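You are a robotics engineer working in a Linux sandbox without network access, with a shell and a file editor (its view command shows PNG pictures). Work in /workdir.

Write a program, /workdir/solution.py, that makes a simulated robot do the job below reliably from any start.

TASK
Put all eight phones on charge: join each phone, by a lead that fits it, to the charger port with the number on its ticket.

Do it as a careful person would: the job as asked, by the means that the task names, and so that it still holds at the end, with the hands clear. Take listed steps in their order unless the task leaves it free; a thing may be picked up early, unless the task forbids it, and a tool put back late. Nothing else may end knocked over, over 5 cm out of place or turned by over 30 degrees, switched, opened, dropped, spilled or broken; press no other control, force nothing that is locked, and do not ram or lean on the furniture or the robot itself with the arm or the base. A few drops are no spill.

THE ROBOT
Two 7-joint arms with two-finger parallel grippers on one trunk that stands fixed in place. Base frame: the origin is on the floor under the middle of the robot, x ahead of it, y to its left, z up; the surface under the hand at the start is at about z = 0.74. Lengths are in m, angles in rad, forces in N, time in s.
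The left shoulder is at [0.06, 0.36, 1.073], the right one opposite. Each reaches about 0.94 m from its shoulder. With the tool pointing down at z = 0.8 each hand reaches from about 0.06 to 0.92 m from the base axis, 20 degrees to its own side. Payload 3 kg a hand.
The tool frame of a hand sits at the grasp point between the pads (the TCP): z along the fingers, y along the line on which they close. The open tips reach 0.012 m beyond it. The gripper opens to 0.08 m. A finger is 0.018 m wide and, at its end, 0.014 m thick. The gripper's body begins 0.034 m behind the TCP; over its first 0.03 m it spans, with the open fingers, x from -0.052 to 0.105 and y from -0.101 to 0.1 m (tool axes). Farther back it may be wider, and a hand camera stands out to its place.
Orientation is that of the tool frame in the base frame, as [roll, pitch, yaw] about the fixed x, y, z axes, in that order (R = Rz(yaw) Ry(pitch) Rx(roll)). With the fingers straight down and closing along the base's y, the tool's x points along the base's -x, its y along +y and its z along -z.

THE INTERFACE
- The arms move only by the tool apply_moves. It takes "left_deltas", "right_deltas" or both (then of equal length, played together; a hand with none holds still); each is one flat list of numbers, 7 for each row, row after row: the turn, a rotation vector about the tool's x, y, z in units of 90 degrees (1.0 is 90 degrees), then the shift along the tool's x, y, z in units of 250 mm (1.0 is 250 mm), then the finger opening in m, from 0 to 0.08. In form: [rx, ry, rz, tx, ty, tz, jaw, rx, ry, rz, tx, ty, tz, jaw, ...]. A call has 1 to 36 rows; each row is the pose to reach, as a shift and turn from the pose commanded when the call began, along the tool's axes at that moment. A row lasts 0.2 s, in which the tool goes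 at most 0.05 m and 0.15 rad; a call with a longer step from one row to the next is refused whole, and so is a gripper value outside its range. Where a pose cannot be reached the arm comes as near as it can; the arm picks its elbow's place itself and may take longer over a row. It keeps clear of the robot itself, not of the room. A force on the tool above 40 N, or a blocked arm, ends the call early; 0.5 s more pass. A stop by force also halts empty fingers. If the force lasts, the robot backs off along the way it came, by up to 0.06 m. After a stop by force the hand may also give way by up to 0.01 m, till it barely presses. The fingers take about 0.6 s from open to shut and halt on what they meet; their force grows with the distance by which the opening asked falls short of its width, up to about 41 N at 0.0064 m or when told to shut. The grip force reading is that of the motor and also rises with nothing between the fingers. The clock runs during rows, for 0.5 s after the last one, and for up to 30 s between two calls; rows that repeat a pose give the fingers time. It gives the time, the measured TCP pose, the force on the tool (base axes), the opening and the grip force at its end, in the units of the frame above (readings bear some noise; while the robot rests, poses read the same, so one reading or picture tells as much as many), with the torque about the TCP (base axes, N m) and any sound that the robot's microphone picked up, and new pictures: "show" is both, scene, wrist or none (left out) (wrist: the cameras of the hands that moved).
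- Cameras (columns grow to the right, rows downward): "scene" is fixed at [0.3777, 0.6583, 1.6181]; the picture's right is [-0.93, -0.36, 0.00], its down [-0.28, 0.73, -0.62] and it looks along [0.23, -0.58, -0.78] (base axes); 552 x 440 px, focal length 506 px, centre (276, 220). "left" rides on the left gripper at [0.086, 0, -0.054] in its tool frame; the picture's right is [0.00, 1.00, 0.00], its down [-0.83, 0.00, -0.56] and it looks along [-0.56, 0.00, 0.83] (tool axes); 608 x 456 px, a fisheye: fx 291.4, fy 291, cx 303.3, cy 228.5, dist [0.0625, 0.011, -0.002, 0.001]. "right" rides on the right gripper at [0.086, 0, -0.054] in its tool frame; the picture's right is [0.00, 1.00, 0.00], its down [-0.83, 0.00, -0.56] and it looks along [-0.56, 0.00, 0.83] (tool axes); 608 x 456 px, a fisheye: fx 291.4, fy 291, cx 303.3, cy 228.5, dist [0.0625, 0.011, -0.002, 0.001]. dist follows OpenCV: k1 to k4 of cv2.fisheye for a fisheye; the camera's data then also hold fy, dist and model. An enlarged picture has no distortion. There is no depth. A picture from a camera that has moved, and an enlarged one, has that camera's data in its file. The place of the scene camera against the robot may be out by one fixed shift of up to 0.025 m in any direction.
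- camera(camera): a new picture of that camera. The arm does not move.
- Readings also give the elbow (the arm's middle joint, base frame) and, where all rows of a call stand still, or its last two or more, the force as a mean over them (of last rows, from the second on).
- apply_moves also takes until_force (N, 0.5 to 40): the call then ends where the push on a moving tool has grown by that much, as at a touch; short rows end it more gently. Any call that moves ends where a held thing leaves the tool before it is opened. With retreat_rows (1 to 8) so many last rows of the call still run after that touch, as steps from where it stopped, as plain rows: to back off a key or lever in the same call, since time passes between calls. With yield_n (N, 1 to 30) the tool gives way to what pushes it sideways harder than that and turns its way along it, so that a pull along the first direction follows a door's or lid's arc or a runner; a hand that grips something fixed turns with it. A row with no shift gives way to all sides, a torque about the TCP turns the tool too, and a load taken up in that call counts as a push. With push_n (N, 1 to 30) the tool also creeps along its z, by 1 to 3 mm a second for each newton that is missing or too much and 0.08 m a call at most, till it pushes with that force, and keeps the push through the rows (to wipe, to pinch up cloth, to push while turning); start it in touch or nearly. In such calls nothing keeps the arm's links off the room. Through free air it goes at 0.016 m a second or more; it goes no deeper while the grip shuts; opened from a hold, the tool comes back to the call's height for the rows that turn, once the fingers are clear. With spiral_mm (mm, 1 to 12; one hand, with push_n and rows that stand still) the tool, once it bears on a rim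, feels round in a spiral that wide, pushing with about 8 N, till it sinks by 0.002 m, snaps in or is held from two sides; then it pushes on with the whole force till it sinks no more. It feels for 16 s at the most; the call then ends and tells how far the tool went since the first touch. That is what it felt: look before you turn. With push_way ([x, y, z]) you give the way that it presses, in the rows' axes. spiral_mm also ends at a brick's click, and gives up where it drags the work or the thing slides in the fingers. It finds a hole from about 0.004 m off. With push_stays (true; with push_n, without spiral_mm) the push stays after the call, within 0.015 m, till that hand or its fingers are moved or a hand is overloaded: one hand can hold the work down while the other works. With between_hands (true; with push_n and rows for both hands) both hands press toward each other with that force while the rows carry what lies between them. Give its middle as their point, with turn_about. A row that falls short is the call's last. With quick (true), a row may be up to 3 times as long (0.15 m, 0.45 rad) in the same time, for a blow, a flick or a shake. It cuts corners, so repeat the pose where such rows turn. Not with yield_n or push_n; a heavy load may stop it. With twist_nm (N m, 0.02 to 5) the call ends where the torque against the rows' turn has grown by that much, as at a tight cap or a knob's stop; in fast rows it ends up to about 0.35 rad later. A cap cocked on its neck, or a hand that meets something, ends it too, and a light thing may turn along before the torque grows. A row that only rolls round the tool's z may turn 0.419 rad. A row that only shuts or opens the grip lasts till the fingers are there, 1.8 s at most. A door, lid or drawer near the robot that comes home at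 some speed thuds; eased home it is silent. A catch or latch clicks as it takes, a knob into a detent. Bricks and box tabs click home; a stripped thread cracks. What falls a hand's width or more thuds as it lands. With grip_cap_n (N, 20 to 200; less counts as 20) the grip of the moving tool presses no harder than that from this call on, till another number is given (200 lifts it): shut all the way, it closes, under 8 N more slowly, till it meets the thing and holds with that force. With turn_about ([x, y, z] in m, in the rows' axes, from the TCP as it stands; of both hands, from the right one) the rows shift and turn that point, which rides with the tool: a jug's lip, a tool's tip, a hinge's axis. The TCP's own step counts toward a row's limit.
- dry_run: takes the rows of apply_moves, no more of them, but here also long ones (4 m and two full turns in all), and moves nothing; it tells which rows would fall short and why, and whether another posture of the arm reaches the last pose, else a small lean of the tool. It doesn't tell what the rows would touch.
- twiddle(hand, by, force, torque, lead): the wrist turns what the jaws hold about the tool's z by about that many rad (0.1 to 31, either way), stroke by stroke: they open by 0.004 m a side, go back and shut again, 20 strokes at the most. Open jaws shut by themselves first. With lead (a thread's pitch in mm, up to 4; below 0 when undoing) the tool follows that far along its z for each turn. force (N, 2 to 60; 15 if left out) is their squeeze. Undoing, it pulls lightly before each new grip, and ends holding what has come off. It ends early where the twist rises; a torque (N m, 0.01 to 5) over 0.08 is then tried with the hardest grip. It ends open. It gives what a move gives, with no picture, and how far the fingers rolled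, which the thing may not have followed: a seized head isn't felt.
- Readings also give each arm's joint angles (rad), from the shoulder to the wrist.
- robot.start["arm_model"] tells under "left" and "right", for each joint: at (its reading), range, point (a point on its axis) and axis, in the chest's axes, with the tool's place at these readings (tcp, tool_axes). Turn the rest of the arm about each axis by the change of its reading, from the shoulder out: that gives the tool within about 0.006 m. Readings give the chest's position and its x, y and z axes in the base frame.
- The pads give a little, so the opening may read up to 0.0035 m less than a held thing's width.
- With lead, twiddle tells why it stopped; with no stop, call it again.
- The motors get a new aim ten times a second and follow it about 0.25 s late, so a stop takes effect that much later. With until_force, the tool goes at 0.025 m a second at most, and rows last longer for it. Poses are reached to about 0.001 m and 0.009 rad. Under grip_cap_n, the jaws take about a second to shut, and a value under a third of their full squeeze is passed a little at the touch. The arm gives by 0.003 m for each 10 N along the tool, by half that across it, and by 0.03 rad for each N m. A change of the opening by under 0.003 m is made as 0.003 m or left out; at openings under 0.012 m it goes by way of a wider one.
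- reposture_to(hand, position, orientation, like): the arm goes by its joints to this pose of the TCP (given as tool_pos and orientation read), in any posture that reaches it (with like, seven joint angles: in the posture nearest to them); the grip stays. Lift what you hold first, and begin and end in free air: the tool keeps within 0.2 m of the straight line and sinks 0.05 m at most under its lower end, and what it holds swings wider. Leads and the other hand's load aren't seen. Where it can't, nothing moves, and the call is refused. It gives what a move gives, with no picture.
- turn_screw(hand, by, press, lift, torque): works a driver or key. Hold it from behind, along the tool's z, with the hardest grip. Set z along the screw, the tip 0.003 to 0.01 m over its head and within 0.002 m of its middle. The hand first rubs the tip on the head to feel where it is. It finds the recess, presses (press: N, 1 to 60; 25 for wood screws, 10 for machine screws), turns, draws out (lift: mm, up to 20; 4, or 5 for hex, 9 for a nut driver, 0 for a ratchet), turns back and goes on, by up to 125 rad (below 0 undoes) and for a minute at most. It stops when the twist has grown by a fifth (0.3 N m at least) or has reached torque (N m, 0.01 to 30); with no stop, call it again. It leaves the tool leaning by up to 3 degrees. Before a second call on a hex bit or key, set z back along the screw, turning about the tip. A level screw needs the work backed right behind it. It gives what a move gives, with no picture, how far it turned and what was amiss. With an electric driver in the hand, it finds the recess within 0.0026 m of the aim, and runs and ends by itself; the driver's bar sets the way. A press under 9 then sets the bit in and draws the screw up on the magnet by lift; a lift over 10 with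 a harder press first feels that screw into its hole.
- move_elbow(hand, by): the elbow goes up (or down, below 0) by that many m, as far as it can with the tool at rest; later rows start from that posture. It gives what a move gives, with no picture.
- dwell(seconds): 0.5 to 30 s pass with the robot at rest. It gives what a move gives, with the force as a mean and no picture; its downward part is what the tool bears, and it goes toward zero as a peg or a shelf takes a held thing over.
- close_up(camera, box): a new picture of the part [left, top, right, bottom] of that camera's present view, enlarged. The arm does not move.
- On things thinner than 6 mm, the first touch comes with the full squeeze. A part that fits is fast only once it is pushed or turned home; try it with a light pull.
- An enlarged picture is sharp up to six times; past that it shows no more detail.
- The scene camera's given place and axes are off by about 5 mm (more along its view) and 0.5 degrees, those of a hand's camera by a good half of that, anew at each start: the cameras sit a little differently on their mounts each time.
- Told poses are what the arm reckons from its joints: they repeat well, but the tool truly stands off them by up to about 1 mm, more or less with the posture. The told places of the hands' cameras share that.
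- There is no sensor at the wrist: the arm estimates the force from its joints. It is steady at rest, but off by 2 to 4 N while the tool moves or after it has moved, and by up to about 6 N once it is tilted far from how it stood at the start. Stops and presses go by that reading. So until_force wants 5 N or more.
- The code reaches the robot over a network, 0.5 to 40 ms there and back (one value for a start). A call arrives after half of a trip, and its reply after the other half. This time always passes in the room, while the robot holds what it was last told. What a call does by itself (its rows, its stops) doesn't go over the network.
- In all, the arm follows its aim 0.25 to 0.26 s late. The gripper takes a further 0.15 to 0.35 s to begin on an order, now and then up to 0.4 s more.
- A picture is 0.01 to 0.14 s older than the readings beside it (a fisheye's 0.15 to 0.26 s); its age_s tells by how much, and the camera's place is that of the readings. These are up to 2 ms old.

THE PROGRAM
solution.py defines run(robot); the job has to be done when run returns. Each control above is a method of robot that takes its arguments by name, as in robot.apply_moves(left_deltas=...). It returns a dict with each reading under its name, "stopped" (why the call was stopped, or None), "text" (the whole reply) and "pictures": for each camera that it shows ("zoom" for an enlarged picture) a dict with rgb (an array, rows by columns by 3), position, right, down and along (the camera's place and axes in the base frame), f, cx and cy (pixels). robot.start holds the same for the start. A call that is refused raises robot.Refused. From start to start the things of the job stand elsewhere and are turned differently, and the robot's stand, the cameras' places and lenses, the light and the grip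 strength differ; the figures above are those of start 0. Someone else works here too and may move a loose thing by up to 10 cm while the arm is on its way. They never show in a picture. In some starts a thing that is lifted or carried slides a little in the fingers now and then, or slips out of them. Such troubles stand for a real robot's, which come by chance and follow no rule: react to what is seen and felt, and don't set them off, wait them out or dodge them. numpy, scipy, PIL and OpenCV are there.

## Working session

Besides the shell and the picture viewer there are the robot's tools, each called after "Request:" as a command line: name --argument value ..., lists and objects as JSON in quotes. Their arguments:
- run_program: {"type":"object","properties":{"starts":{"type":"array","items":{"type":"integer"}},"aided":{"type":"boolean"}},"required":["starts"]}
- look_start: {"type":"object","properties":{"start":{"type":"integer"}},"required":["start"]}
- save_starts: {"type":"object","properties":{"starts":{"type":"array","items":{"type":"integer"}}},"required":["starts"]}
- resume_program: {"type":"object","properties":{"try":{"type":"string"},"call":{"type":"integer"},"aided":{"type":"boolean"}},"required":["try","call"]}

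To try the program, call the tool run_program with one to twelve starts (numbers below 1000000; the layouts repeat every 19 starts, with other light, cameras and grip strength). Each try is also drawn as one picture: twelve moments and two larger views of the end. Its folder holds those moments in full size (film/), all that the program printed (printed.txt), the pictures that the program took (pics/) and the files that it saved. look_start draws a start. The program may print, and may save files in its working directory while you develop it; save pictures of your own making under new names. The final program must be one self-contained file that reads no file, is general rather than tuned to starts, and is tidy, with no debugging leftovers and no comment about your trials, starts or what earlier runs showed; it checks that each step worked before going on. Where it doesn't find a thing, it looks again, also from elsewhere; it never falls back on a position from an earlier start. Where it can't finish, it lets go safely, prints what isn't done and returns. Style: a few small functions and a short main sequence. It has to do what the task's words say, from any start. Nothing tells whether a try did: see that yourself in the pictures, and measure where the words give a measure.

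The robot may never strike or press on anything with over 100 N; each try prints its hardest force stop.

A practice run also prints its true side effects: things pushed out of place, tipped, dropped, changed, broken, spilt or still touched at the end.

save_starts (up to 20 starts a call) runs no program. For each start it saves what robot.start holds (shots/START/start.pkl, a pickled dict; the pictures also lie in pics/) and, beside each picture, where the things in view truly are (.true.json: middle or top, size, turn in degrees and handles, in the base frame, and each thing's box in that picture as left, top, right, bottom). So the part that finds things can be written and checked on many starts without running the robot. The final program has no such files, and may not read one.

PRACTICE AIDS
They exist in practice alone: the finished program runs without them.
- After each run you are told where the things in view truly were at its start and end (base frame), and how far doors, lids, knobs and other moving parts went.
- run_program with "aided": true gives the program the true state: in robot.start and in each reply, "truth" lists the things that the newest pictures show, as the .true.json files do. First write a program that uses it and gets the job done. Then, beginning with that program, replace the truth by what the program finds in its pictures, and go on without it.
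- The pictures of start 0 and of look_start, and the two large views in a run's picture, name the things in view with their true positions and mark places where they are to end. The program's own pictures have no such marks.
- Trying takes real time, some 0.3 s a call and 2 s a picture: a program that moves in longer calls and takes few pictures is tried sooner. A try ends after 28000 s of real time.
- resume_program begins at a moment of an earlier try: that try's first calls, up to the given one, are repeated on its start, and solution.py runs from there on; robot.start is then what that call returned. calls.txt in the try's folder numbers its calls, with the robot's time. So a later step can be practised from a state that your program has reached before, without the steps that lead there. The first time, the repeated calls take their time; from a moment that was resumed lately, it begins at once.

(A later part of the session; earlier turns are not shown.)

```bash
cd /workdir; cat src/g_check.py src/g_job.py src/dev_log.py src/dev_main.py; cat mk.sh
```

```text
# ---------------------------------------------------------------- the phones, and keeping them in order

FLUSH = 0.0011      # how far a plug that is home may seem to stand out
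SHOWS = {'A': 0.5, 'C': 0.38, 'round': 0.35}    # how plainly the outline of a plug in its port shows at least
ON_BRACKETS = np.array([0, 0, 0.004, 0, -0.03, 0])      # how a phone's pose differs while its front lies on the brackets


class Phone:
    """A phone, and for the two ends of its lead: their kinds of plug, their ports and whether they sit in them."""

    def __init__(self, ticket, socket, port):
        self.number, self.face, self.kinds = ticket.number, ticket.face, KINDS[:2] if socket == 'C' else KINDS[2:]
        self.home, self.to_port = np.r_[ticket.middle, 0, 0, 0], port - ticket.middle
        self.seated, self.presses, self.fetches = [False, False], [0, 0], 0
        self.lies(self.home, astray=False)

    def lies(self, pose, astray):
        """Note the pose of the phone's ticket, and whether that is out of its cradle."""
        self.pose, self.axes, self.astray = pose, turn(*pose[3:]), astray
        self.ports = (CHARGER_PORTS[self.number - 1], pose[:3] + self.axes @ self.to_port)


def unfinished(phones):
    return [phone for phone in phones if not all(phone.seated)]


def find_phone(arm, slot, ticket):
    """Look at a phone's end, from further views if need be, for the kind and place of the port halfway up it."""
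    for offset in ([-0.05, 0, 0.06], [-0.07, 0.02, 0.06], [-0.04, -0.02, 0.09]):
        arm.go(slot + offset, tool_axes(), rest=2)
        view = arm.look(slot + 0.006 * UP, 0.03)
        finds = {name: find_port(view, slot + height * UP, name) for name, height in PORT_HEIGHTS.items()}
        name = max(finds, key=lambda name: finds[name][1] - 80 * abs(2 * PORT_HEIGHTS[name] - (ticket.middle - slot)[2]))
        note('phone', view, slot); print('phone', ticket.number, name, finds[name][0], [round(float(f[1]), 2) for f in finds.values()], ticket.middle - slot)  # dev
        if finds[name][1] > PLAIN:
            return Phone(ticket, name, finds[name][0])
    return Phone(ticket, name, slot + PORT_HEIGHTS[name] * UP)


def find_phones(arm, tickets):
    """The phones on this arm's side: the upper row first, as finished leads come to lie over it."""
    slots = [4, 5, 0, 1] if arm.side > 0 else [7, 6, 3, 2]
    arm.go(SLOTS[slots[0]] + [-0.05, 0, 0.15], tool_axes())
    phones = [find_phone(arm, SLOTS[slot], tickets[slot]) for slot in slots]
    park(arm)
    return phones


def all_in_place(arm, phones):
    """Whether a glance from the post shows each ticket where it was last."""
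    view = arm.look([phone.pose[:3] for phone in phones], 0.03)
    note('glance', view); print('glance', np.round([likeness([view], phone.face, phone.pose) for phone in phones], 2))  # dev
    return all(likeness([view], phone.face, phone.pose) > 0.35 for phone in phones)


def over_rack(arm, x, z, pitch):
    arm.jaw = 0.08
    arm.rise(0.18)
    arm.move(np.array([x, arm.side * 0.088, z]), tool_axes(0, pitch), rest=2)


def find_strays(arm, phones):
    """Look at the rack from two places, and note where phones have got to that no longer lie where they were."""
    views = []
    for post in ((0.15, 0.26, -0.3), (0.04, 0.25, -0.1)):
        over_rack(arm, *post)
        views.append(arm.look([[x, arm.side * y, z] for x, z in ((-0.1, 0), (0.2, 0.09)) for y in (-0.03, 0.24)]))
    note('top', *views, [(p.face, p.pose) for p in phones])  # dev
    for _ in phones:    # the plainest first, as one phone may hide another
        finds = [(*find_ticket(views, phone.face, arm.side, np.array([other.pose[:3] for other in phones if other is not phone])), phone)
                 for phone in phones if likeness(views, phone.face, phone.pose) < 0.55]
        print('tickets', np.round([likeness(views, p.face, p.pose) for p in phones], 2), [(p.number, round(float(s), 2), (q - p.home).round(3)) for s, q, p in finds])  # dev
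        finds = [find for find in finds if find[0] > 0.45 and abs(flat(find[1] - find[2].pose)) > 0.003]
        if finds:
            _, pose, phone = max(finds, key=lambda find: find[0])
            phone.lies(pose, astray=True)
        if len(finds) < 2:
            break
    return [phone for phone in phones if likeness(views, phone.face, phone.pose) > 0.2]


def can_slide_back(phone):
    """Whether a stray phone still lies on its shelf with its far end, roughly straight and within the hand's reach."""
    far_end = phone.pose[:3] + 0.1 * phone.axes[:, 0]
    return phone.fetches < 3 and abs(phone.pose[3]) < 0.7 and far_end[2] > phone.home[2] - 0.012 and phone.pose[0] < phone.home[0] + 0.04


def grip_phone(arm, phone):
    """Take a phone by its sides, close behind its port."""
    axes, behind = phone.axes @ tool_axes(0, 0.4), np.clip(0.04 + phone.home[0] - phone.pose[0], 0.014, 0.04)
    pos = phone.ports[1] + phone.axes @ [behind, 0, 0.001] - FINGER_TIP * axes[:, 2]
    arm.jaw = 0.08 if phone.kinds[1].name == 'C' else 0.062
    arm.go(spot(flat(pos) - 0.05, 0.22), axes)
    arm.go(pos + [-0.005, 0, 0.022], axes, step=0.025)
    arm.move(pos, axes, until_force=10, rest=1)
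    print('at phone', (1e3 * (arm.pos - pos)).round(1))  # dev
    if arm.pos[2] < pos[2] + 0.004:
        arm.grip(0)
    print('at phone', arm.width); note('g', arm.look(arm.pos + arm.axes @ [-0.006, 0, 0.008], 0.06))  # dev
    if arm.jaw or arm.width < 0.04:
        raise Failed(f'the fingers did not get hold of phone {phone.number}')


def press(arm, goal):
    """Push the held plug firmly, no farther than the arm gives beyond goal."""
    for force in (9, 24):
        arm.move(np.array([goal + 0.011, *arm.pos[1:]]), until_force=force, step=0.001)
        print('press', force, arm.reply['stopped'] is not None, round(1e3 * (arm.pos[0] - goal), 1))  # dev


def put_back(arm, phone):
    """Slide a stray phone into its cradle as far as it goes: by its plug if that lies before the cradle, else by its sides."""
    phone.fetches += 1
    shift = phone.pose - phone.home
    by_plug = phone.seated[1] and shift[0] < 0
    print('PUT BACK', phone.number, shift, by_plug)  # dev
    if by_plug:
        grip_seated(arm, phone, 1)
    else:
        grip_phone(arm, phone)
    axes, home = phone.axes.T @ arm.axes, phone.home[:3] + (arm.pos - phone.pose[:3]) @ phone.axes
    if shift[0] > 0 and abs(shift[1]) < 0.002 and abs(shift[3]) < 0.04:     # still between its front brackets
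        arm.move(np.array([home[0] - 0.004, *arm.pos[1:]]), until_force=8, step=0.002)
    else:
        before = home + [min(shift[0], -0.02), 0, 0.005]
        for pos in (spot(flat(arm.pos), max(arm.pos[2], before[2])), before):
            arm.move(pos, axes if pos is before else None, until_force=10, step=0.003)
            print('lined', arm.reply['stopped'] is not None, (1e3 * (arm.pos - home)).round(1))  # dev
        arm.move(home + [0.002, 0, 0.0045], turn(0, -0.03 * (not by_plug)) @ axes, until_force=8, step=0.002)
    short = min(arm.pos[0] - home[0], 0)
    print('slid', arm.reply['stopped'] is not None, (1e3 * (arm.pos - home)).round(1)); note('g', arm.look(arm.pos + arm.axes @ [-0.006, 0, 0.008], 0.06))  # dev
    if by_plug and short > -0.02:
        press(arm, arm.pos[0] + 0.002)
    release(arm, 0.004 if by_plug else 0.012)
    phone.lies(phone.home + (short < -0.003) * (ON_BRACKETS + [short, 0, 0, 0, 0, 0]), astray=short < -0.02)


def stands_out(view, phone):
    """How plainly a phone's plug shows from above, and how far it stands out, measured from the ticket."""
    shifts = [np.array([x, y, 0, 0, 0, 0]) for x, y in product(span(0.003, 0.00025), span(0.002, 0.001))]
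    shift = max(shifts, key=lambda shift: likeness([view], phone.face, phone.pose + shift))
    return seat(view, phone.kinds[1], phone.ports[1] + shift[:3])


def loose_plugs(arm, phones):
    """The plugs that ought to be home but don't show so, from the front or from above; each as (phone, end)."""
    plugs = [(phone, end) for phone in phones for end in (0, 1) if phone.seated[end] and not (end and phone.astray)]
    over_rack(arm, -0.02, 0.2, 0.2)
    views = {(phone, end): arm.look(phone.ports[end] - [BODY, 0, 0], 0.032) for phone, end in plugs}
    for (phone, end), view in views.items(): note('check', view, phone.ports[end], phone.kinds[end].name, True)  # dev
    shows = {(phone, end): seat(view, phone.kinds[end], phone.ports[end])[0] for (phone, end), view in views.items()}
    front = dict(shows); gaps = {}  # dev
    for upper, post in ((False, (0.06, 0.22, -0.15)), (True, (0.15, 0.24, -0.3))):
        over_rack(arm, *post)
        for phone in (phone for phone, end in plugs if end and upper == (phone.home[2] > 0.06)):
            view = arm.look(phone.ports[1] + [0.016, 0, 0], 0.05)
            plain, out = stands_out(view, phone)
            note('gap', view, phone.ports[1], plain, out); gaps[phone, 1] = '/%.2f/%.1f' % (plain, out * 1e3)  # dev
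            shows[phone, 1] = 0 if plain > SHOWS[phone.kinds[1].name] and out > FLUSH else max(shows[phone, 1], plain)
    print('seats', ' '.join('%d%s:%.2f%s' % (p.number, 'Ap'[e], front[p, e], gaps.get((p, e), '')) for p, e in plugs))  # dev
    return [(phone, end) for phone, end in plugs if shows[phone, end] < SHOWS[phone.kinds[end].name]]


def mend_one(arm, phones):
    """Put one stray phone back or press one loose plug home; gives whether there was any to do."""
    seen = find_strays(arm, phones)
    for phone in phones:
        if phone.astray and can_slide_back(phone):
            put_back(arm, phone)
            return True
    for phone, end in loose_plugs(arm, phones):
        if phone.presses[end] < 2 and (phone in seen or not end):
            phone.presses[end] += 1
            print('PRESS', phone.number, end)  # dev
            grip_seated(arm, phone, end)
            press(arm, arm.pos[0] + 0.002)
            release(arm, 0.004)
            return True
    return False


def mend(arm, phones):
    """Look at the phones and their plugs, and put right what is amiss, till nothing is left that can be."""
    for _ in range(10):
        try:
            if not mend_one(arm, phones):
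                return
        except Failed as failure:
            print(f'{failure}; looking again')
            let_go(arm, 0.004)

# ---------------------------------------------------------------- the job

STEPS = 30      # the most looks and moves spent on one side at a time


def survey(arm, phones, former, tried):
    """Look at the table and make out the leads on it."""
    scene, anchors = look_down(arm), []
    for phone, end in product(phones, (0, 1)):
        if phone.seated[end] and not all(phone.seated):
            anchors.append(Plug(phone.kinds[end], *scene.low + scene.cells(phone.ports[end] - [BODY, 0, 0]) * scene.step, 0))
            anchors[-1].phone, anchors[-1].score = phone, 20
    table = Table(arm, scene, anchors, [phone.kinds[0].shade for phone in unfinished(phones)], former, tried)
    note('over', arm.side, arm.views, table.plugs, table.leads, anchors, former)  # dev
    print('leads', round(arm.reply['time']), [(''.join('-' if not p else p.kind.name[0] + '!' * int(abs(p.roll) > 1) + '*' * bool(p.phone) for p in l.plugs), round(next(c for o in scene.offers for c, _, m in o if m.path is l.path) + 8 * sum(p.score for p in l.plugs if p))) for l in table.leads], len(table.plugs))  # dev
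    return table


def too_early(phone, waiting):
    """How much better it is to leave this phone for later: most of all if its lead would run across an open upper port."""
    return 0.5 * waiting.index(phone) + 2.5 * any(other is not phone and other.ports[1][0] > 0.05
                                                  and abs(other.ports[1][1] - phone.ports[0][1]) < 0.012 for other in waiting)


def choose(table, phones):
    """The lead to work on and the phone it is for: a begun lead first, then one that lies on top and is easy to grip."""
    waiting, choices = [phone for phone in phones if not any(phone.seated)], []
    for lead in table.leads:
        begun = [plug.phone for plug in lead.plugs if plug and plug.phone]
        if begun:
            return lead, begun[0]
        cost = 3 * lead.burden + sum(1.5 * table.tries(flat(plug.pos)) if plug else 5 for plug in lead.plugs) + table.awkward(lead)
        choices += [(cost + too_early(phone, waiting), lead, phone) for phone in waiting if phone.kinds[0].shade == lead.shade]
        print('choices', round(float(lead.burden), 1), round(float(table.awkward(lead)), 1), round(float(cost), 1))  # dev
    if not choices:
        raise Failed('no lead for the remaining phones is in sight')
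    return min(choices, key=lambda choice: choice[0])[1:]


def connect_charger(arm, helper, table, lead, phone, hold):
    """Lift the lead that is held by its charger end clear of the others, let it down on top of them and plug that end in."""
    hang_out(arm, table.free_place(lead, 1.5 * arm.side, phone.ports[0]) + 0.02 + 0.02j * arm.side, -arm.side, lead.burden)
    plug_in(arm, helper, hold, phone, 0)


def connect(arm, helper, table, lead, phone, yaw):
    """Pick up the end of a lead that is to go in next and plug it in; if it can only be gripped askew, lay it straight."""
    end = int(phone.seated[0])
    plug = inspect(arm, lead.plugs[end], yaw)
    yaw = grip_yaw(arm, flat(plug.pos), plug.heading)
    if yaw is None:
        raise Failed('the hand has no room at the plug')
    skew, hold = abs(wrap(yaw - plug.heading)), take_plug(arm, plug, yaw, lean_for(arm, phone.ports[end]))
    if skew > 0.5:
        yaw = arm.side * (1 - np.pi if skew > np.pi / 2 else end)
        put_down(arm, table.free_place(lead, yaw, phone.ports[0] if end else None), yaw, hold.lean * (skew < np.pi / 2))
    elif end:
        lift_off(arm)
        plug_in(arm, helper, hold, phone, end)
    else:
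        connect_charger(arm, helper, table, lead, phone, hold)


def take_anywhere(arm, table, lead):
    """Get hold of a loose lead by its cable or else by its phone end; gives how long it will hang from the hand."""
    grips, plug = table.cable_grips(lead, int(lead.plugs[0] is None)), lead.plugs[1]
    grip = min(grips, key=lambda grip: grip.cost, default=None)
    yaw = grip_yaw(arm, flat(plug.pos), plug.heading) if plug and not table.crowded(plug) else None
    if yaw is not None and (not grip or grip.cost > 6 + 8 * table.tries(flat(plug.pos))):
        table.tried.append(flat(plug.pos))
        take_plug(arm, inspect(arm, plug, yaw), yaw, 0)
        return LEAD_LENGTH
    if not grip:
        raise Failed('a lead offers no place to grip it')
    take_cable(arm, table, grip)
    return max(grip.length, LEAD_LENGTH - grip.length)


def start_over(arm, helper, table, lead, phone):
    """Lift a lead, out of its port or off the table, till it hangs free, and lay it out anew."""
    print('fetch back', phone.seated)  # dev
    if phone.seated[0]:
        return connect_charger(arm, helper, table, lead, phone, unplug(arm, phone, 0))
    length, lane = LEAD_LENGTH, 1j * table.free_place(lead, 0).imag
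    if phone.seated[1]:
        unplug(arm, phone, 1)
    else:
        length = take_anywhere(arm, table, lead)
    hang_out(arm, 0.2 + lane, 0, lead.burden)
    arm.go(spot(0.2 + lane, length + 0.03), step=0.02)
    put_down(arm, -0.02 + lane, 0)


def take_back(arm, table, lead, phone):
    """Unplug a begun lead that another one has caught on, and lay it down: the other comes free when lifted by its own end."""
    print('take back')  # dev
    place = table.free_place(lead, 0.5 * arm.side)
    unplug(arm, phone, 0)
    arm.rise(0.2)
    put_down(arm, place, 0.5 * arm.side)
    table.tried += [place + 0.006] * 4


def advance(arm, helper, table, lead, phone):
    """Plug in a lead's next end, or else lay it out so that this can be done; each try at one place takes another way."""
    end = int(phone.seated[0])
    if end and lead.burden > 0.4:
        return take_back(arm, table, lead, phone)
    plug = None if phone.seated[1] else lead.plugs[end]
    place = flat((plug or lead.plugs[1 - end]).pos)
    tries = table.tries(place)
    table.tried.append(place)
    yaw = grip_yaw(arm, place, plug.heading) if plug and on_table(plug.pos, 0.006) else None
    pull = table.plan_pull(lead, end) if plug and (yaw is None or tries or table.crowded(plug)) else None
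    ways = (['grip'] * (yaw is not None) + ['pull'] * bool(pull))[::-1 if pull and table.crowded(plug) else 1]
    ways = (ways + ways)[:3 - end] + ['start over']
    way = ways[tries % len(ways)]
    print('way', way[:5], ways, tries, plug and plug.pos, plug and round(plug.heading, 2))  # dev
    if way == 'grip':
        connect(arm, helper, table, lead, phone, yaw)
    elif way == 'pull':
        drag(arm, table, pull)
    else:
        start_over(arm, helper, table, lead, phone)


def charge_side(arm, helper, phones):
    """Connect these phones, looking at the table before each step, and at the rack if it seems amiss or all are in."""
    leads, tried = [], []
    for _ in range(STEPS):
        try:
            take_post(arm)
            if arm.heard('pop') or not unfinished(phones) or not all_in_place(arm, phones):
                mend(arm, phones)
                if not unfinished(phones):
                    break
                take_post(arm)
            if _ > DEV_STEPS: break  # dev
            table = survey(arm, phones, leads, tried)
            leads, seated = table.leads, np.sum([phone.seated for phone in phones])
            advance(arm, helper, table, *choose(table, phones))
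            if np.sum([phone.seated for phone in phones]) > seated:
                tried.clear()
        except Failed as failure:
            print(f'{failure}; looking again')
            give_up(arm)
    rackview(arm)  # dev
    park(arm)


def run(robot):
    sounds = []
    left, right = Arm(robot, 'left', sounds), Arm(robot, 'right', sounds)
    locate_rack([left, right])
    tickets = calibrate([left, right])
    save_state([left, right], [tuple(t) for t in tickets])  # dev
    sides = [(left, right, find_phones(left, tickets)), (right, left, find_phones(right, tickets))]
    for side in sides + sides[:1]:
        if side is sides[0] and DEV_ONCE and any(p.seated[0] for p in sides[1][2]) and unfinished(side[2]): break  # dev
        charge_side(*side)
    undone = [phone.number for *_, phones in sides for phone in unfinished(phones)]
    print(f'Not on charge: tickets {undone}' if undone else 'All eight phones are on charge.')

# ================= development only
import pickle, json, time, copy
np.set_printoptions(precision=4, suppress=True, linewidth=170)
LOG = []; _snd = []
DEV_STEPS = 17; DEV_ONCE = True
_zooms = [0]
_vinit = View.__init__
def _vi(self, picture, arm):
    _vinit(self, picture, arm); self.index = _zooms[0]; _zooms[0] += 1
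View.__init__ = _vi
View.__getstate__ = lambda self: {k: v for k, v in self.__dict__.items() if k != 'rgb'}
def note(tag, *data):
    LOG.append((tag,) + tuple(copy.deepcopy(d) if isinstance(d, (list, Plug, View)) else d for d in data))
    with open('out.txt', 'a') as f: f.write('#%d ' % (len(LOG) - 1) if tag in ('over', 'port') else '')
def dump():
    class P(pickle.Pickler):
        def persistent_id(self, o):
            if isinstance(o, View): return ('view', {k: v for k, v in o.__dict__.items() if k != 'rgb'})
            if isinstance(o, Kind): return ('kind', KINDS.index(o))
            if isinstance(o, Lead): return ('lead', tuple(o))
            if isinstance(o, Phone): return ('phone', o.number)
            if type(o).__module__ == View.__module__ and hasattr(o, '__dict__') and not isinstance(o, type):
                return ('obj', type(o).__name__, {k: v for k, v in o.__dict__.items() if k not in ('robot', 'lens', 'reply')})
    with open('log.pkl', 'wb') as f: P(f).dump(LOG)
    open('nzoom.txt', 'w').write(str(_zooms[0]))
Kind.__deepcopy__ = lambda self, memo: self
_out = []
def print(*a):
    _out.append(' '.join(str(x) for x in a))
    with open('out.txt', 'a') as f: f.write(_out[-1] + '\n')
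def save_state(arms, extra=None):
    pickle.dump(([(a.origin, a.frame, a.mount_error, a.mount_pos, a.mount_axes, {k: v for k, v in a.lens.items()}) for a in arms], extra), open('state.pkl', 'wb'))
def load_state(robot, run):
    st, extra = pickle.load(open('/workdir/runs/%s/state.pkl' % run, 'rb')); arms = []
    for name, (o, f, e, mp, ma, lens) in zip(('left', 'right'), st):
        a = Arm.__new__(Arm); a.robot, a.name, a.side = robot, name, 1 if name == 'left' else -1
        a.reply, a.lens, a.mount_error, a.mount_pos, a.mount_axes = robot.start, lens, e, mp, ma
        a.sounds = _snd; a.posture = [0.056, -0.356, -0.014, 2.199, -0.005, 1.299, 0.044]; a.use_frame(o, f); a.jaw = round(a.width, 3); arms.append(a)
    return arms, extra
def rackview(arm):
    arm.jaw = 0.08; arm.rise(0.22)
    arm.move(np.array([0.12, arm.side * 0.1, 0.36]), tool_axes(0, -0.25), rest=2)
    note('rackview', arm.look([[x, arm.side * y, z] for x, z in ((-0.14, 0), (0.23, 0.14)) for y in (-0.06, 0.25)]))
_play = Arm.play
def _p(self, rows, **o):
    r = _play(self, rows, **o); _calls[0] += 1
    hs = [l for l in r['text'].splitlines() if l.startswith('heard') and 'snap' not in l]
    if hs or (r['stopped'] and not o): print('  !!', round(r['time'], 1), self.name, self.pos, r['stopped'], hs)
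    return r
_calls = [0]
Arm.play = _p
_run = run
def run(robot):
    try: _run(robot)
    finally: dump()
cd /workdir; cat src/[a-h]_*.py src/dev_log.py src/dev_main.py $1 > solution.py; python -c "import solution"
```

```bash
cd /workdir; cat src/c_plugs.py src/e_plan.py
```

```text
# ---------------------------------------------------------------- plugs on the table

Kind = namedtuple('Kind', 'name shade width height tip tip_width tip_height')
WHITE, BLACK, METAL = range(3)
KINDS = [Kind('A', WHITE, 0.016, 0.008, 0.009, 0.012, 0.0045), Kind('C', WHITE, 0.012, 0.007, 0.0066, 0.0083, 0.0025),
         Kind('A', BLACK, 0.016, 0.008, 0.009, 0.012, 0.0045), Kind('round', BLACK, 0.0094, 0.0094, 0.009, 0.0055, 0.0055)]
BODY, SLEEVE = 0.012, 0.009     # half the length of a plug's body; the length of the sleeve behind it


def ring(x, width, height, bevel):
    """The corners of a bevelled cross section."""
    return [(x, a * (width / 2 - u), b * (height / 2 - v)) for a, b in product((-1, 1), (-1, 1)) for u, v in ((0, bevel), (bevel, 0))]


def shape(kind):
    """The shade and the corners of a plug's sleeve, tip and body."""
    bevel, tip_bevel = (0.0016, 0.0016) if kind.name == 'round' else (0.0011, 0.0003)
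    sleeve = ring(-BODY - SLEEVE, 0.0044, 0.0044, 0.0013) + ring(-BODY, 0.0055, 0.0055, 0.0016)
    tip = [ring(x, kind.tip_width, kind.tip_height, tip_bevel) for x in (BODY - 0.0002, BODY + kind.tip - 0.0008)]
    body = [ring(side * (BODY - 0.0002 - bevel + less), kind.width - 2 * less, kind.height - 2 * less, bevel - less)
            for side in (-1, 1) for less in (0, bevel)]
    return [(kind.shade, np.array(sleeve)), (METAL, np.vstack(tip)), (kind.shade, np.vstack(body))]


SHAPES = {kind: shape(kind) for kind in KINDS}


class Plug:
    """A plug with the middle of its body at x, y, z; if z is left out it rests on the table."""
    phone = None    # the phone whose lead it belongs to, if it sits in a port

    def __init__(self, kind, x, y, heading, roll=0.0, pitch=0.0, z=None):
        self.kind, self.end = kind, int(kind.name != 'A')
        self.heading, self.roll, self.pitch, self.axes = wrap(heading), wrap(2 * roll) / 2, pitch, turn(heading, pitch, roll)
        self.resting = -min((corners @ self.axes[2]).min() for _, corners in SHAPES[kind])
        self.pos = np.array([x, y, self.resting if z is None else z])
        self.tail = self.pos - (BODY + SLEEVE) * self.axes[:, 0]

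    def pose(self):
        return np.array([*self.pos[:2], self.heading, self.roll, self.pitch, self.pos[2]])

    def parts(self):
        return [(shade, self.pos + corners @ self.axes.T) for shade, corners in SHAPES[self.kind]]


def match(picture, plug):
    """How well a picture's odds of white, black and metal bear out this plug."""
    parts = [(shade, picture.cells(corners)) for shade, corners in plug.parts()]
    points = np.vstack([cells for _, cells in parts])
    low, high = np.int32(points.min(0)) - 1, np.int32(points.max(0)) + 3
    if np.any(low < 0) or np.any(high > picture.odds.shape[1:]):
        return -9.0
    fine = np.full((high - low) * 4, 3, np.uint8)
    for shade, cells in parts:
        cv2.fillConvexPoly(fine, cv2.convexHull(np.int32(((cells - low) * 4 + 1.5)[:, ::-1] * 16)), shade, shift=4)
    return sum(weight * np.sum(cv2.resize(np.float32(fine == shade), None, fx=0.25, fy=0.25, interpolation=cv2.INTER_AREA)
                               * picture.odds[shade, low[0]:high[0], low[1]:high[1]])
               for shade, weight in ((plug.kind.shade, 1), (METAL, 2))) * (picture.step * 100) ** 2


def refine(pictures, plug, free, reach, within):
    """The plug that matches the pictures best near the given one, with so many numbers of its pose set free."""
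    start, units = plug.pose(), np.diag([0.001, 0.001, 0.06, 0.25, 0.08, 0.001])[:free]
    best = minimize(lambda x: -sum(match(picture, Plug(plug.kind, *start + x @ units)) for picture in pictures), np.zeros(free),
                    method='Nelder-Mead', options={'initial_simplex': reach * (np.eye(free + 1, free) - 1 / (free + 1)),
                                                   'xatol': within, 'fatol': 9, 'maxfev': 700})
    plug = Plug(plug.kind, *start + best.x @ units)
    plug.score = -best.fun
    return plug


class Outlines:
    """A close picture's outlines, as odds that are high just inside a white, black or metal thing and low just outside."""
    step = 0.00025

    def __init__(self, view, near, blur):
        self.view, self.scale = view, np.linalg.norm(near - view.pos) / view.f / self.step
        logs = np.log(cv2.resize(np.float32(view.rgb), None, fx=self.scale, fy=self.scale, interpolation=cv2.INTER_AREA) + 8)
        tint, light, sigma = logs[..., 2] - logs[..., 0], logs[..., 1], blur / self.step
        self.odds = np.float32([-6 * sigma ** 0.7 * ndimage.gaussian_laplace(tint + gain * light, sigma) for gain in (0.7, -0.7, 0)])

    def cells(self, points):
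        return ((self.view.project(points) + 0.5) * self.scale - 0.5)[..., ::-1]


def measure(views, plug):
    """How exactly a plug lies, from close pictures taken from two sides."""
    rough, sharp = ([Outlines(view, plug.pos, blur) for view in views] for blur in (0.001, 0.0003))
    places = plug.pos[:2] + np.outer(span(0.004, 0.002), turn(plug.heading)[:2, 1])
    guesses = [max((Plug(plug.kind, *place, plug.heading, roll, pitch, z) for place in places for z in np.arange(0.004, 0.02, 0.001)),
                   key=lambda guess: sum(match(picture, guess) for picture in rough))
               for roll in (0, 0.8, -0.8, 1.57)[:2 if plug.kind.name == 'round' else 4] for pitch in (0, 0.3, -0.3)]
    fits = [refine(sharp, refine(rough, guess, 6, 2, 0.15), 6, 0.7, 0.1) for guess in guesses]
    seen = refine(sharp, max(fits, key=lambda fit: fit.score), 6, 0.4, 0.03)
    seen.fits = [round(float(fit.score), 2) for fit in fits]; seen.low = seen.pos[2] - seen.resting  # dev
    seen.pos[2] = seen.resting if seen.pos[2] < seen.resting + 0.0013 else seen.pos[2] + 0.0005
    return seen


def lift_in_grip(view, plug):
    """How much higher than this plug the one in the fingers shows, by the front edge of its body."""
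    rises, edge = span(0.008, 0.0002), plug.pos + [BODY - 0.001, 0, plug.kind.height / 2 - 0.0003]
    light = np.log(view.sample(plane(edge, UP, [0, 1, 0], rises, span(0.002, 0.0002))).max(-1).mean(1) + 8)
    change = ndimage.gaussian_filter1d(light, 1.5, order=1) * (1 if plug.kind.shade == BLACK else -1)
    first = np.argmax((change == ndimage.maximum_filter1d(change, 7)) & (change > 0.4 * change.max()))
    if plug.kind.shade == WHITE:
        return rises[first] - 0.001     # a white body merges with its bright tip
    return min(rises[first], 0) if plug.kind.name == 'A' else rises[first]      # a black one may merge with all of a wide tip


def aside_in_grip(view, plug):
    """How much farther left than this plug the one in the fingers shows, by the mirror line of plug and fingers."""
    step, reach = 0.0001, 40
    top = plane(plug.pos + plug.kind.height / 2 * UP, [1, 0, 0], [0, 1, 0], span(0.008, 0.0005), span(plug.kind.width / 2 + 0.004, step))
    edges = np.sqrt(abs(ndimage.gaussian_filter1d(np.log(view.sample(top).mean(-1) + 8), 2, axis=1, order=1)))
    mirrored = sum(np.convolve(row, row) for row in edges - edges.mean(1, keepdims=True))
    return (np.argmax(mirrored[len(mirrored) // 2 - reach:][:2 * reach + 1]) - reach) * step / 2


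def seat(view, kind, port):
    """From 0 to 1: how plainly the outline of a plug shows straight before a port; and how far it stands out."""
    scale = np.linalg.norm(port - view.pos) / view.f / 0.00025
    logs = np.log(cv2.resize(np.float32(view.rgb), None, fx=scale, fy=scale, interpolation=cv2.INTER_AREA) + 8)
    slopes = ndimage.gaussian_filter(logs, (1.2, 1.2, 0), (0, 1, 0)) + 1j * ndimage.gaussian_filter(logs, (1.2, 1.2, 0), (1, 0, 0))
    fits = []
    for out, aside, above in product(span(0.003, 0.0005) + 0.001, span(0.0015, 0.0005), span(0.0005, 0.0005)):
        body = SHAPES[kind][2][1] + port + [-BODY - out, aside, above]
        hull = flat(cv2.convexHull(np.float32((view.project(body) + 0.5) * scale - 0.5))[:, 0])
        reach = np.r_[0, np.cumsum(abs(np.roll(hull, -1) - hull))]
        rim = np.interp(np.linspace(0, reach[-1], 81), reach, np.r_[hull, hull[0]])
        middles, along = (rim[1:] + rim[:-1] + 1 + 1j) / 2, np.diff(rim)
        slope = slopes[np.clip(np.int32(middles.imag), 0, len(logs) - 1), np.clip(np.int32(middles.real), 0, logs.shape[1] - 1)]
        slope *= (abs(along) / along)[:, None]
        edge = np.linalg.norm(slope.imag, axis=1) - 3 * np.linalg.norm(slope.real, axis=1)
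        fits.append((np.mean(ramp(edge, 0, 0.03) + 0.3 * ramp(edge, 0, 0.3)), np.mean(ramp(edge, 0, 0.03)), out))
    return max(fits)[1:]


class Map:
    """Pictures from one place laid out on the table's level, and what is white, black or metal there."""
    LEVEL, step = 0.003, 0.0005

    def __init__(self, views, low, high):
        self.eye, self.low = views[0].pos, np.array(low)
        self.grid = plane([0, 0, self.LEVEL], [1, 0, 0], [0, 1, 0], *(np.arange(a, b, self.step) for a, b in zip(low, high)))
        weights = [np.float32(ramp(view.inset(self.grid), 0, 40))[..., None] for view in views]
        self.rgb = sum(view.sample(self.grid) * w for view, w in zip(views, weights)) / (sum(weights) + 1e-6)
        smooth = cv2.GaussianBlur(self.rgb, (0, 0), 0.5) + 8
        top = (sum(weights)[..., 0] > 0) & on_table(self.grid)
        ratio = smooth / np.median(smooth[top], axis=0)
        tint = np.log(ratio[..., 2] / ratio[..., 0])
        wood = np.float32(top & (abs(tint) < 0.05))
        local = [cv2.blur(a, (round(0.08 / self.step),) * 2) + 0.01 for a in (wood * ratio[..., 1], wood)]
        self.light = light = ratio[..., 1] * local[1] / local[0]
        self.covered = np.maximum(ramp(tint - np.clip(0.22 * light, 0.14, 0.31), -0.08, 0.08), 1 - ramp(light, 0.4, 0.55))
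        shades = [ramp(light, 1.0, 1.5), 1 - ramp(light, 0.75, 1.0), ramp(light, 0.65, 0.9) * (1 - 0.3 * ramp(light, 1.45, 1.8))]
        self.odds = np.float32(np.where(top, 2 * np.array(shades) * self.covered - 1, -0.3))

    def cells(self, points):
        """Where points in space show in the map, as row and column."""
        rays = points - self.eye
        return (self.eye[:2] + rays[..., :2] * (self.LEVEL - self.eye[2]) / rays[..., 2:] - self.low) / self.step

    def at(self, layer, places):
        """A layer's values at places on the table."""
        cells = np.clip(np.int32((places[..., :2] - self.low) / self.step + 0.5), 0, np.array(layer.shape) - 1)
        return layer[cells[..., 0], cells[..., 1]]

    def guesses(self, shade, x, y, heading):
        """The plugs of each kind, flat or on edge and pointing either way, that fit best near a place; the likeliest first."""
        plugs = [Plug(kind, x, y, heading + flip, roll) for kind in KINDS if kind.shade == shade
                 for flip in (0, np.pi) for roll in (0, 1.57)[:1 if kind.name == 'round' else 2]]
        return sorted((refine([self], plug, 3, 2, 0.06) for plug in plugs), key=lambda plug: -plug.score)

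    def sights(self):
        """The plugs that show in the map: for each a list of what it may be, the likeliest first."""
        step = 3 * self.step
        odds = [cv2.blur(layer, (3, 3))[::3, ::3] for layer in self.odds]
        window = plane([0, 0], [1, 0], [0, 1], span(0.024, step), span(0.024, step))
        headings, found, kept = np.arange(36) * np.pi / 18, [], []
        for shade in (WHITE, BLACK):
            scores = []
            for heading in headings:
                along, across = np.moveaxis(window @ turn(heading)[:2, :2], -1, 0)
                masks = [(abs(along) < BODY) & (abs(across) < 0.005), (abs(along - BODY - 0.004) < 0.003) & (abs(across) < 0.003)]
                scores.append(sum(weight * cv2.filter2D(odds[layer], -1, np.float32(mask / mask.sum()))
                                  for layer, mask, weight in zip((shade, METAL), masks, (1, 0.5))))
            best, which = np.max(scores, axis=0), np.argmax(scores, axis=0)
            for row, col in np.argwhere((best > 0.3) & (best == ndimage.maximum_filter(best, 9))):
                x, y = self.low + np.array([row, col]) * step
                if x < -0.04 or abs(y) > 0.175:
                    found.append(self.guesses(shade, x, y, headings[which[row, col]]))
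        for guesses in sorted(found, key=lambda guesses: -guesses[0].score):
            best = guesses[0]
            if best.score > 1.4 and all(np.any(abs(((best.pos - other.pos) @ turn(other.heading))[:2]) > [0.022, 0.007]) for other, *_ in kept):
                unlike = {}
                for plug in guesses:
                    unlike.setdefault((plug.end, abs(wrap(plug.heading - best.heading)) > 1), plug)
                kept.append([plug for plug in unlike.values() if plug.score > best.score - 1])
        return kept


def on_table(points, margin=0.0):
    """Whether points lie over the table's free top."""
    x, y = points[..., 0], abs(points[..., 1])
    return (x > -0.116 + margin) & (x < 0.293 - margin) & (y < 0.485 - margin) & ((y > 0.19 + margin) | (x < -0.006 - margin))

# ---------------------------------------------------------------- where the hand can grip

# What stands in the hand's way, each as (front, least and most distance from the rack's middle line, top).
OBSTACLES = [(-0.04, -1, 0.14, 0.04), (-0.003, -1, 0.186, 0.04),    # the lower row's plugs and step
             (0.06, -1, 0.14, 0.09), (0.097, -1, 0.186, 0.09),      # the upper row's
             (0.185, -1, 0.186, 0.2),                               # the charger with its plugs
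             (0.325, -1, 9, 9), (0.278, 0.5, 9, 9)]                 # the wall, and the door frame beyond the table
GRIPPER = np.array([a + 1j * b for a in (-0.026, 0.026) for b in span(0.102, 0.0085)]
                   + [a + 1j * b for a in np.linspace(-0.105, 0.052, 18) for b in (-0.017, 0.017)])
FINGERS = np.array([a + 1j * b for a in span(0.009, 0.0045) for b in span(0.028, 0.007)])
GRIP_AT = -0.007    # where the fingers take a plug, from the middle of its body: its front stays free for the other hand
Grip = namedtuple('Grip', 'cost length place yaw opening')      # on a cable, at this length from a plug
Pull = namedtuple('Pull', 'cost grip goal yaw')


def hand_fits(arm, places, yaws, height=FINGER_TIP, margin=0.005):
    """Whether the upright hand can stand at this height over these places, turned to these yaws."""
    places, yaws = np.asarray(places), wrap(np.asarray(yaws))
    fits = (abs(places - arm.shoulder) > NEAR) & (arm.side * yaws > -2.7) & (arm.side * yaws < 1.9)
    for outline, bottom in ((GRIPPER, height + 0.034), (FINGERS, height - FINGER_TIP)):
        points = places[..., None] + np.exp(1j * yaws)[..., None] * outline
        x, y = points.real + margin, abs(points.imag) - margin
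        for front, inner, outer, top in OBSTACLES:
            fits = fits & ~((x > front) & (y > inner) & (y < outer) & (top > bottom)).any(-1)
    return fits


def grip_yaw(arm, place, heading, most=0.72):
    """The yaw at which the hand can close on a thing that lies along heading: at most so far askew, or facing about."""
    ways = sorted(product((0, np.pi), span(most, 0.08)), key=lambda way: abs(way[1]) + 0.16 * way[0])
    yaws = wrap(heading + np.sum(ways, axis=1))
    return next(iter(yaws[hand_fits(arm, place, yaws)]), None)


class Table:
    """What lies on an arm's side of the rack. Anchors are the plugged-in ends of leads whose other end is still loose."""

    def __init__(self, arm, scene, anchors, shades, former, tried):
        self.arm, self.scene, self.tried, sights = arm, scene, tried, scene.sights()
        self.plugs = [sight[0] for sight in sights if sight[0].score > 1.9]
        self.leads = find_leads(scene, sights + [[anchor] for anchor in anchors], former, shades)

    def crowded(self, plug):
        """Whether another plug lies where the fingers would go."""
        others = [flat(p.pos) + np.exp(1j * p.heading) * (a + 0.5j * b * p.kind.width) for p in self.plugs
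                  for a in span(0.018, 0.006) for b in (-1, 1) if np.linalg.norm(p.pos - plug.pos) > 0.007]
        others = (np.array(others) - flat(plug.pos)) * np.exp(-1j * plug.heading)
        return np.any((abs(others.real - GRIP_AT) < 0.011) & (abs(others.imag) < plug.kind.width / 2 + 0.017))

    def clutter(self, path, plugs):
        """A map of what lies on the table, apart from this stretch of cable and these plugs."""
        own = np.zeros(self.scene.light.shape, np.uint8)
        bodies = [(plug.pos + np.outer([-0.012, 0.014], plug.axes[:, 0]), 0.024) for plug in plugs if plug]
        for points, width in [(spot(path), 0.008)] + bodies:
            cv2.polylines(own, [np.int32((points[:, :2] - self.scene.low)[:, ::-1] / Map.step)], False, 1, round(width / Map.step))
        return np.float32(np.where(on_table(self.scene.grid), self.scene.covered * (1 - own), 0))

    def crowding(self, path, plugs):
        """A map of how bad each place is to leave a plug at."""
        clutter, grid = self.clutter(path, plugs), self.scene.grid
        near = cv2.GaussianBlur(cv2.resize(clutter, None, fx=0.25, fy=0.25, interpolation=cv2.INTER_AREA), (0, 0), 7)
        return (25 * cv2.resize(near, clutter.shape[::-1])
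                + 10 * ~on_table(grid, 0.012) + 2 * ~on_table(grid, 0.035) + 0.5 * ~on_table(grid, 0.06))

    def tries(self, place):
        """How often the fingers have gone for this place since the last plug went in."""
        return sum(abs(place - other) < 0.012 for other in self.tried)

    def hindrance(self, clutter, place, yaw, half):
        """From 0 to 20: how much clutter lies where the fingers would close, up to so far to each side of a place."""
        pads = np.add.outer(span(0.011, 0.001), 1j * span(half, 0.001))
        return min(0.3 * self.scene.at(clutter, spot(place + pads * np.exp(1j * yaw))).sum(), 20)

    def awkward(self, lead):
        """From 0 to 1.5: how hard it is to get hold of a lead's charger end."""
        plug = lead.plugs[0]
        if not plug or self.crowded(plug) or grip_yaw(self.arm, flat(plug.pos), plug.heading, 0.48) is None:
            return 1.5
        clutter = self.clutter(flat(spine(lead, STRIDE))[:20], [plug])
        return 0.06 * self.hindrance(clutter, flat(plug.pos + GRIP_AT * plug.axes[:, 0]), plug.heading, 0.024)

    def cable_grips(self, lead, end):
        """Where the fingers can take a lead's cable; the nearer to this end the better."""
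        path, other, grips = flat(spine(lead, STRIDE))[::1 - 2 * end], lead.plugs[1 - end], []
        clutter = self.clutter(path, lead.plugs)
        finished = np.min([self.clutter(flat(spine(loose, STRIDE)), loose.plugs) for loose in self.leads], axis=0)
        for i in range(10, min(len(path) - (10 if other else 3), 26 if other and other.phone else 99), 2):
            place, heading = path[i], wrap(2 * np.angle(path[i + 2] - path[i - 2])) / 2
            yaw = grip_yaw(self.arm, place, heading, 0.96)
            if yaw is not None and on_table(spot(place), 0.01):
                slant = abs(np.tan(yaw - heading))
                opening = max(0.015, 0.006 + 0.02 * slant)
                own = (np.r_[path[:i - 6], path[i + 7:]] - place) * np.exp(-1j * yaw)
                cost = self.hindrance(clutter, place, yaw, opening / 2 + 0.0145) + 3 * slant + 8 * self.tries(place)
                cost += 90 * (self.hindrance(finished, place, yaw, opening / 2 + 0.004) > 4)
                cost += 10 * np.any((abs(own.real) < 0.011) & (abs(own.imag) < opening / 2 + 0.0155))
                grips.append(Grip(cost + 8 * i * STRIDE, i * STRIDE - 0.009, place, yaw, opening))
        return grips

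    def faults(self, plug, length, goals, crowding):
        """How badly a plug will lie once its cable, held at this length from it, is pulled to each of the goals."""
        away = flat(plug.pos) - goals
        places = np.where(abs(away) > length, goals + away * length / abs(away), flat(plug.pos))
        headings = plug.heading + wrap(np.angle(away) - plug.heading) * ramp(abs(away) - length, 0, 0.04)
        return (self.scene.at(crowding, spot(places)) + 6 * ~hand_fits(self.arm, places, headings)
                + 2 * ~hand_fits(self.arm, places, headings, margin=0.025))

    def plan_pull(self, lead, end):
        """How to pull a lead by its cable so that the plug at this end comes to lie free; None if there is no way."""
        plug, other, pulls = lead.plugs[end], lead.plugs[1 - end], []
        path, goals = flat(spine(lead, STRIDE))[::1 - 2 * end], self.places(-0.08, 0.24, 0.2, 0.46, 0.02)
        crowdings = [self.crowding(path[:30], [plug]), self.crowding(path, lead.plugs)]
        for grip in self.cable_grips(lead, end):
            cost, length, place, yaw, _ = grip
            twist = wrap(np.angle((flat(plug.pos) - goals) / (flat(plug.pos) - place)))
            yaws = yaw + np.clip(twist, -0.9, 0.9)
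            cost += 6 * abs(goals - place) + 3 * ramp(abs(twist), 0.9, 1.6) + self.faults(plug, length, goals, crowdings[length > 0.13])
            cost += 99 * (abs(flat(plug.pos) - goals) < length + 0.025) + 99 * (abs(twist) > 1.6)
            for share in (0.33, 0.67, 1):
                cost += 99 * ~hand_fits(self.arm, place + share * (goals - place), yaw + share * (yaws - yaw))
            if other and other.phone:
                cost += 99 * (abs(goals - flat(other.phone.ports[0])) > LEAD_LENGTH - length - 0.025)
            pulls.append(Pull(cost.min(), grip, goals[cost.argmin()], yaws[cost.argmin()]))
        return min((pull for pull in pulls if pull.cost < 90), key=lambda pull: pull.cost, default=None)

    def places(self, front, back, inner, outer, step):
        """A grid of places on this side of the table."""
        return np.add.outer(np.arange(front, back + step / 2, step), 1j * self.arm.side * np.arange(inner, outer + step / 2, step)).ravel()

    def free_place(self, lead, yaw, port=None):
        """A free place to lay an end of this lead at, where the hand fits at this yaw, and within the cable's reach of a port."""
        places = self.places(0.02, 0.16, 0.33, 0.39, 0.01)
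        cost = self.scene.at(self.crowding(flat(spine(lead, STRIDE)), lead.plugs), spot(places))
        cost += 6 * abs(places - 0.1 - 0.38j * self.arm.side) + 99 * ~hand_fits(self.arm, places, yaw, margin=0.025)
        if port is not None:
            cost += 50 * ramp(abs(places - flat(port)), 0.38, 0.48)
        return places[np.argmin(cost + [0.5 * self.tries(place) for place in places])]
```

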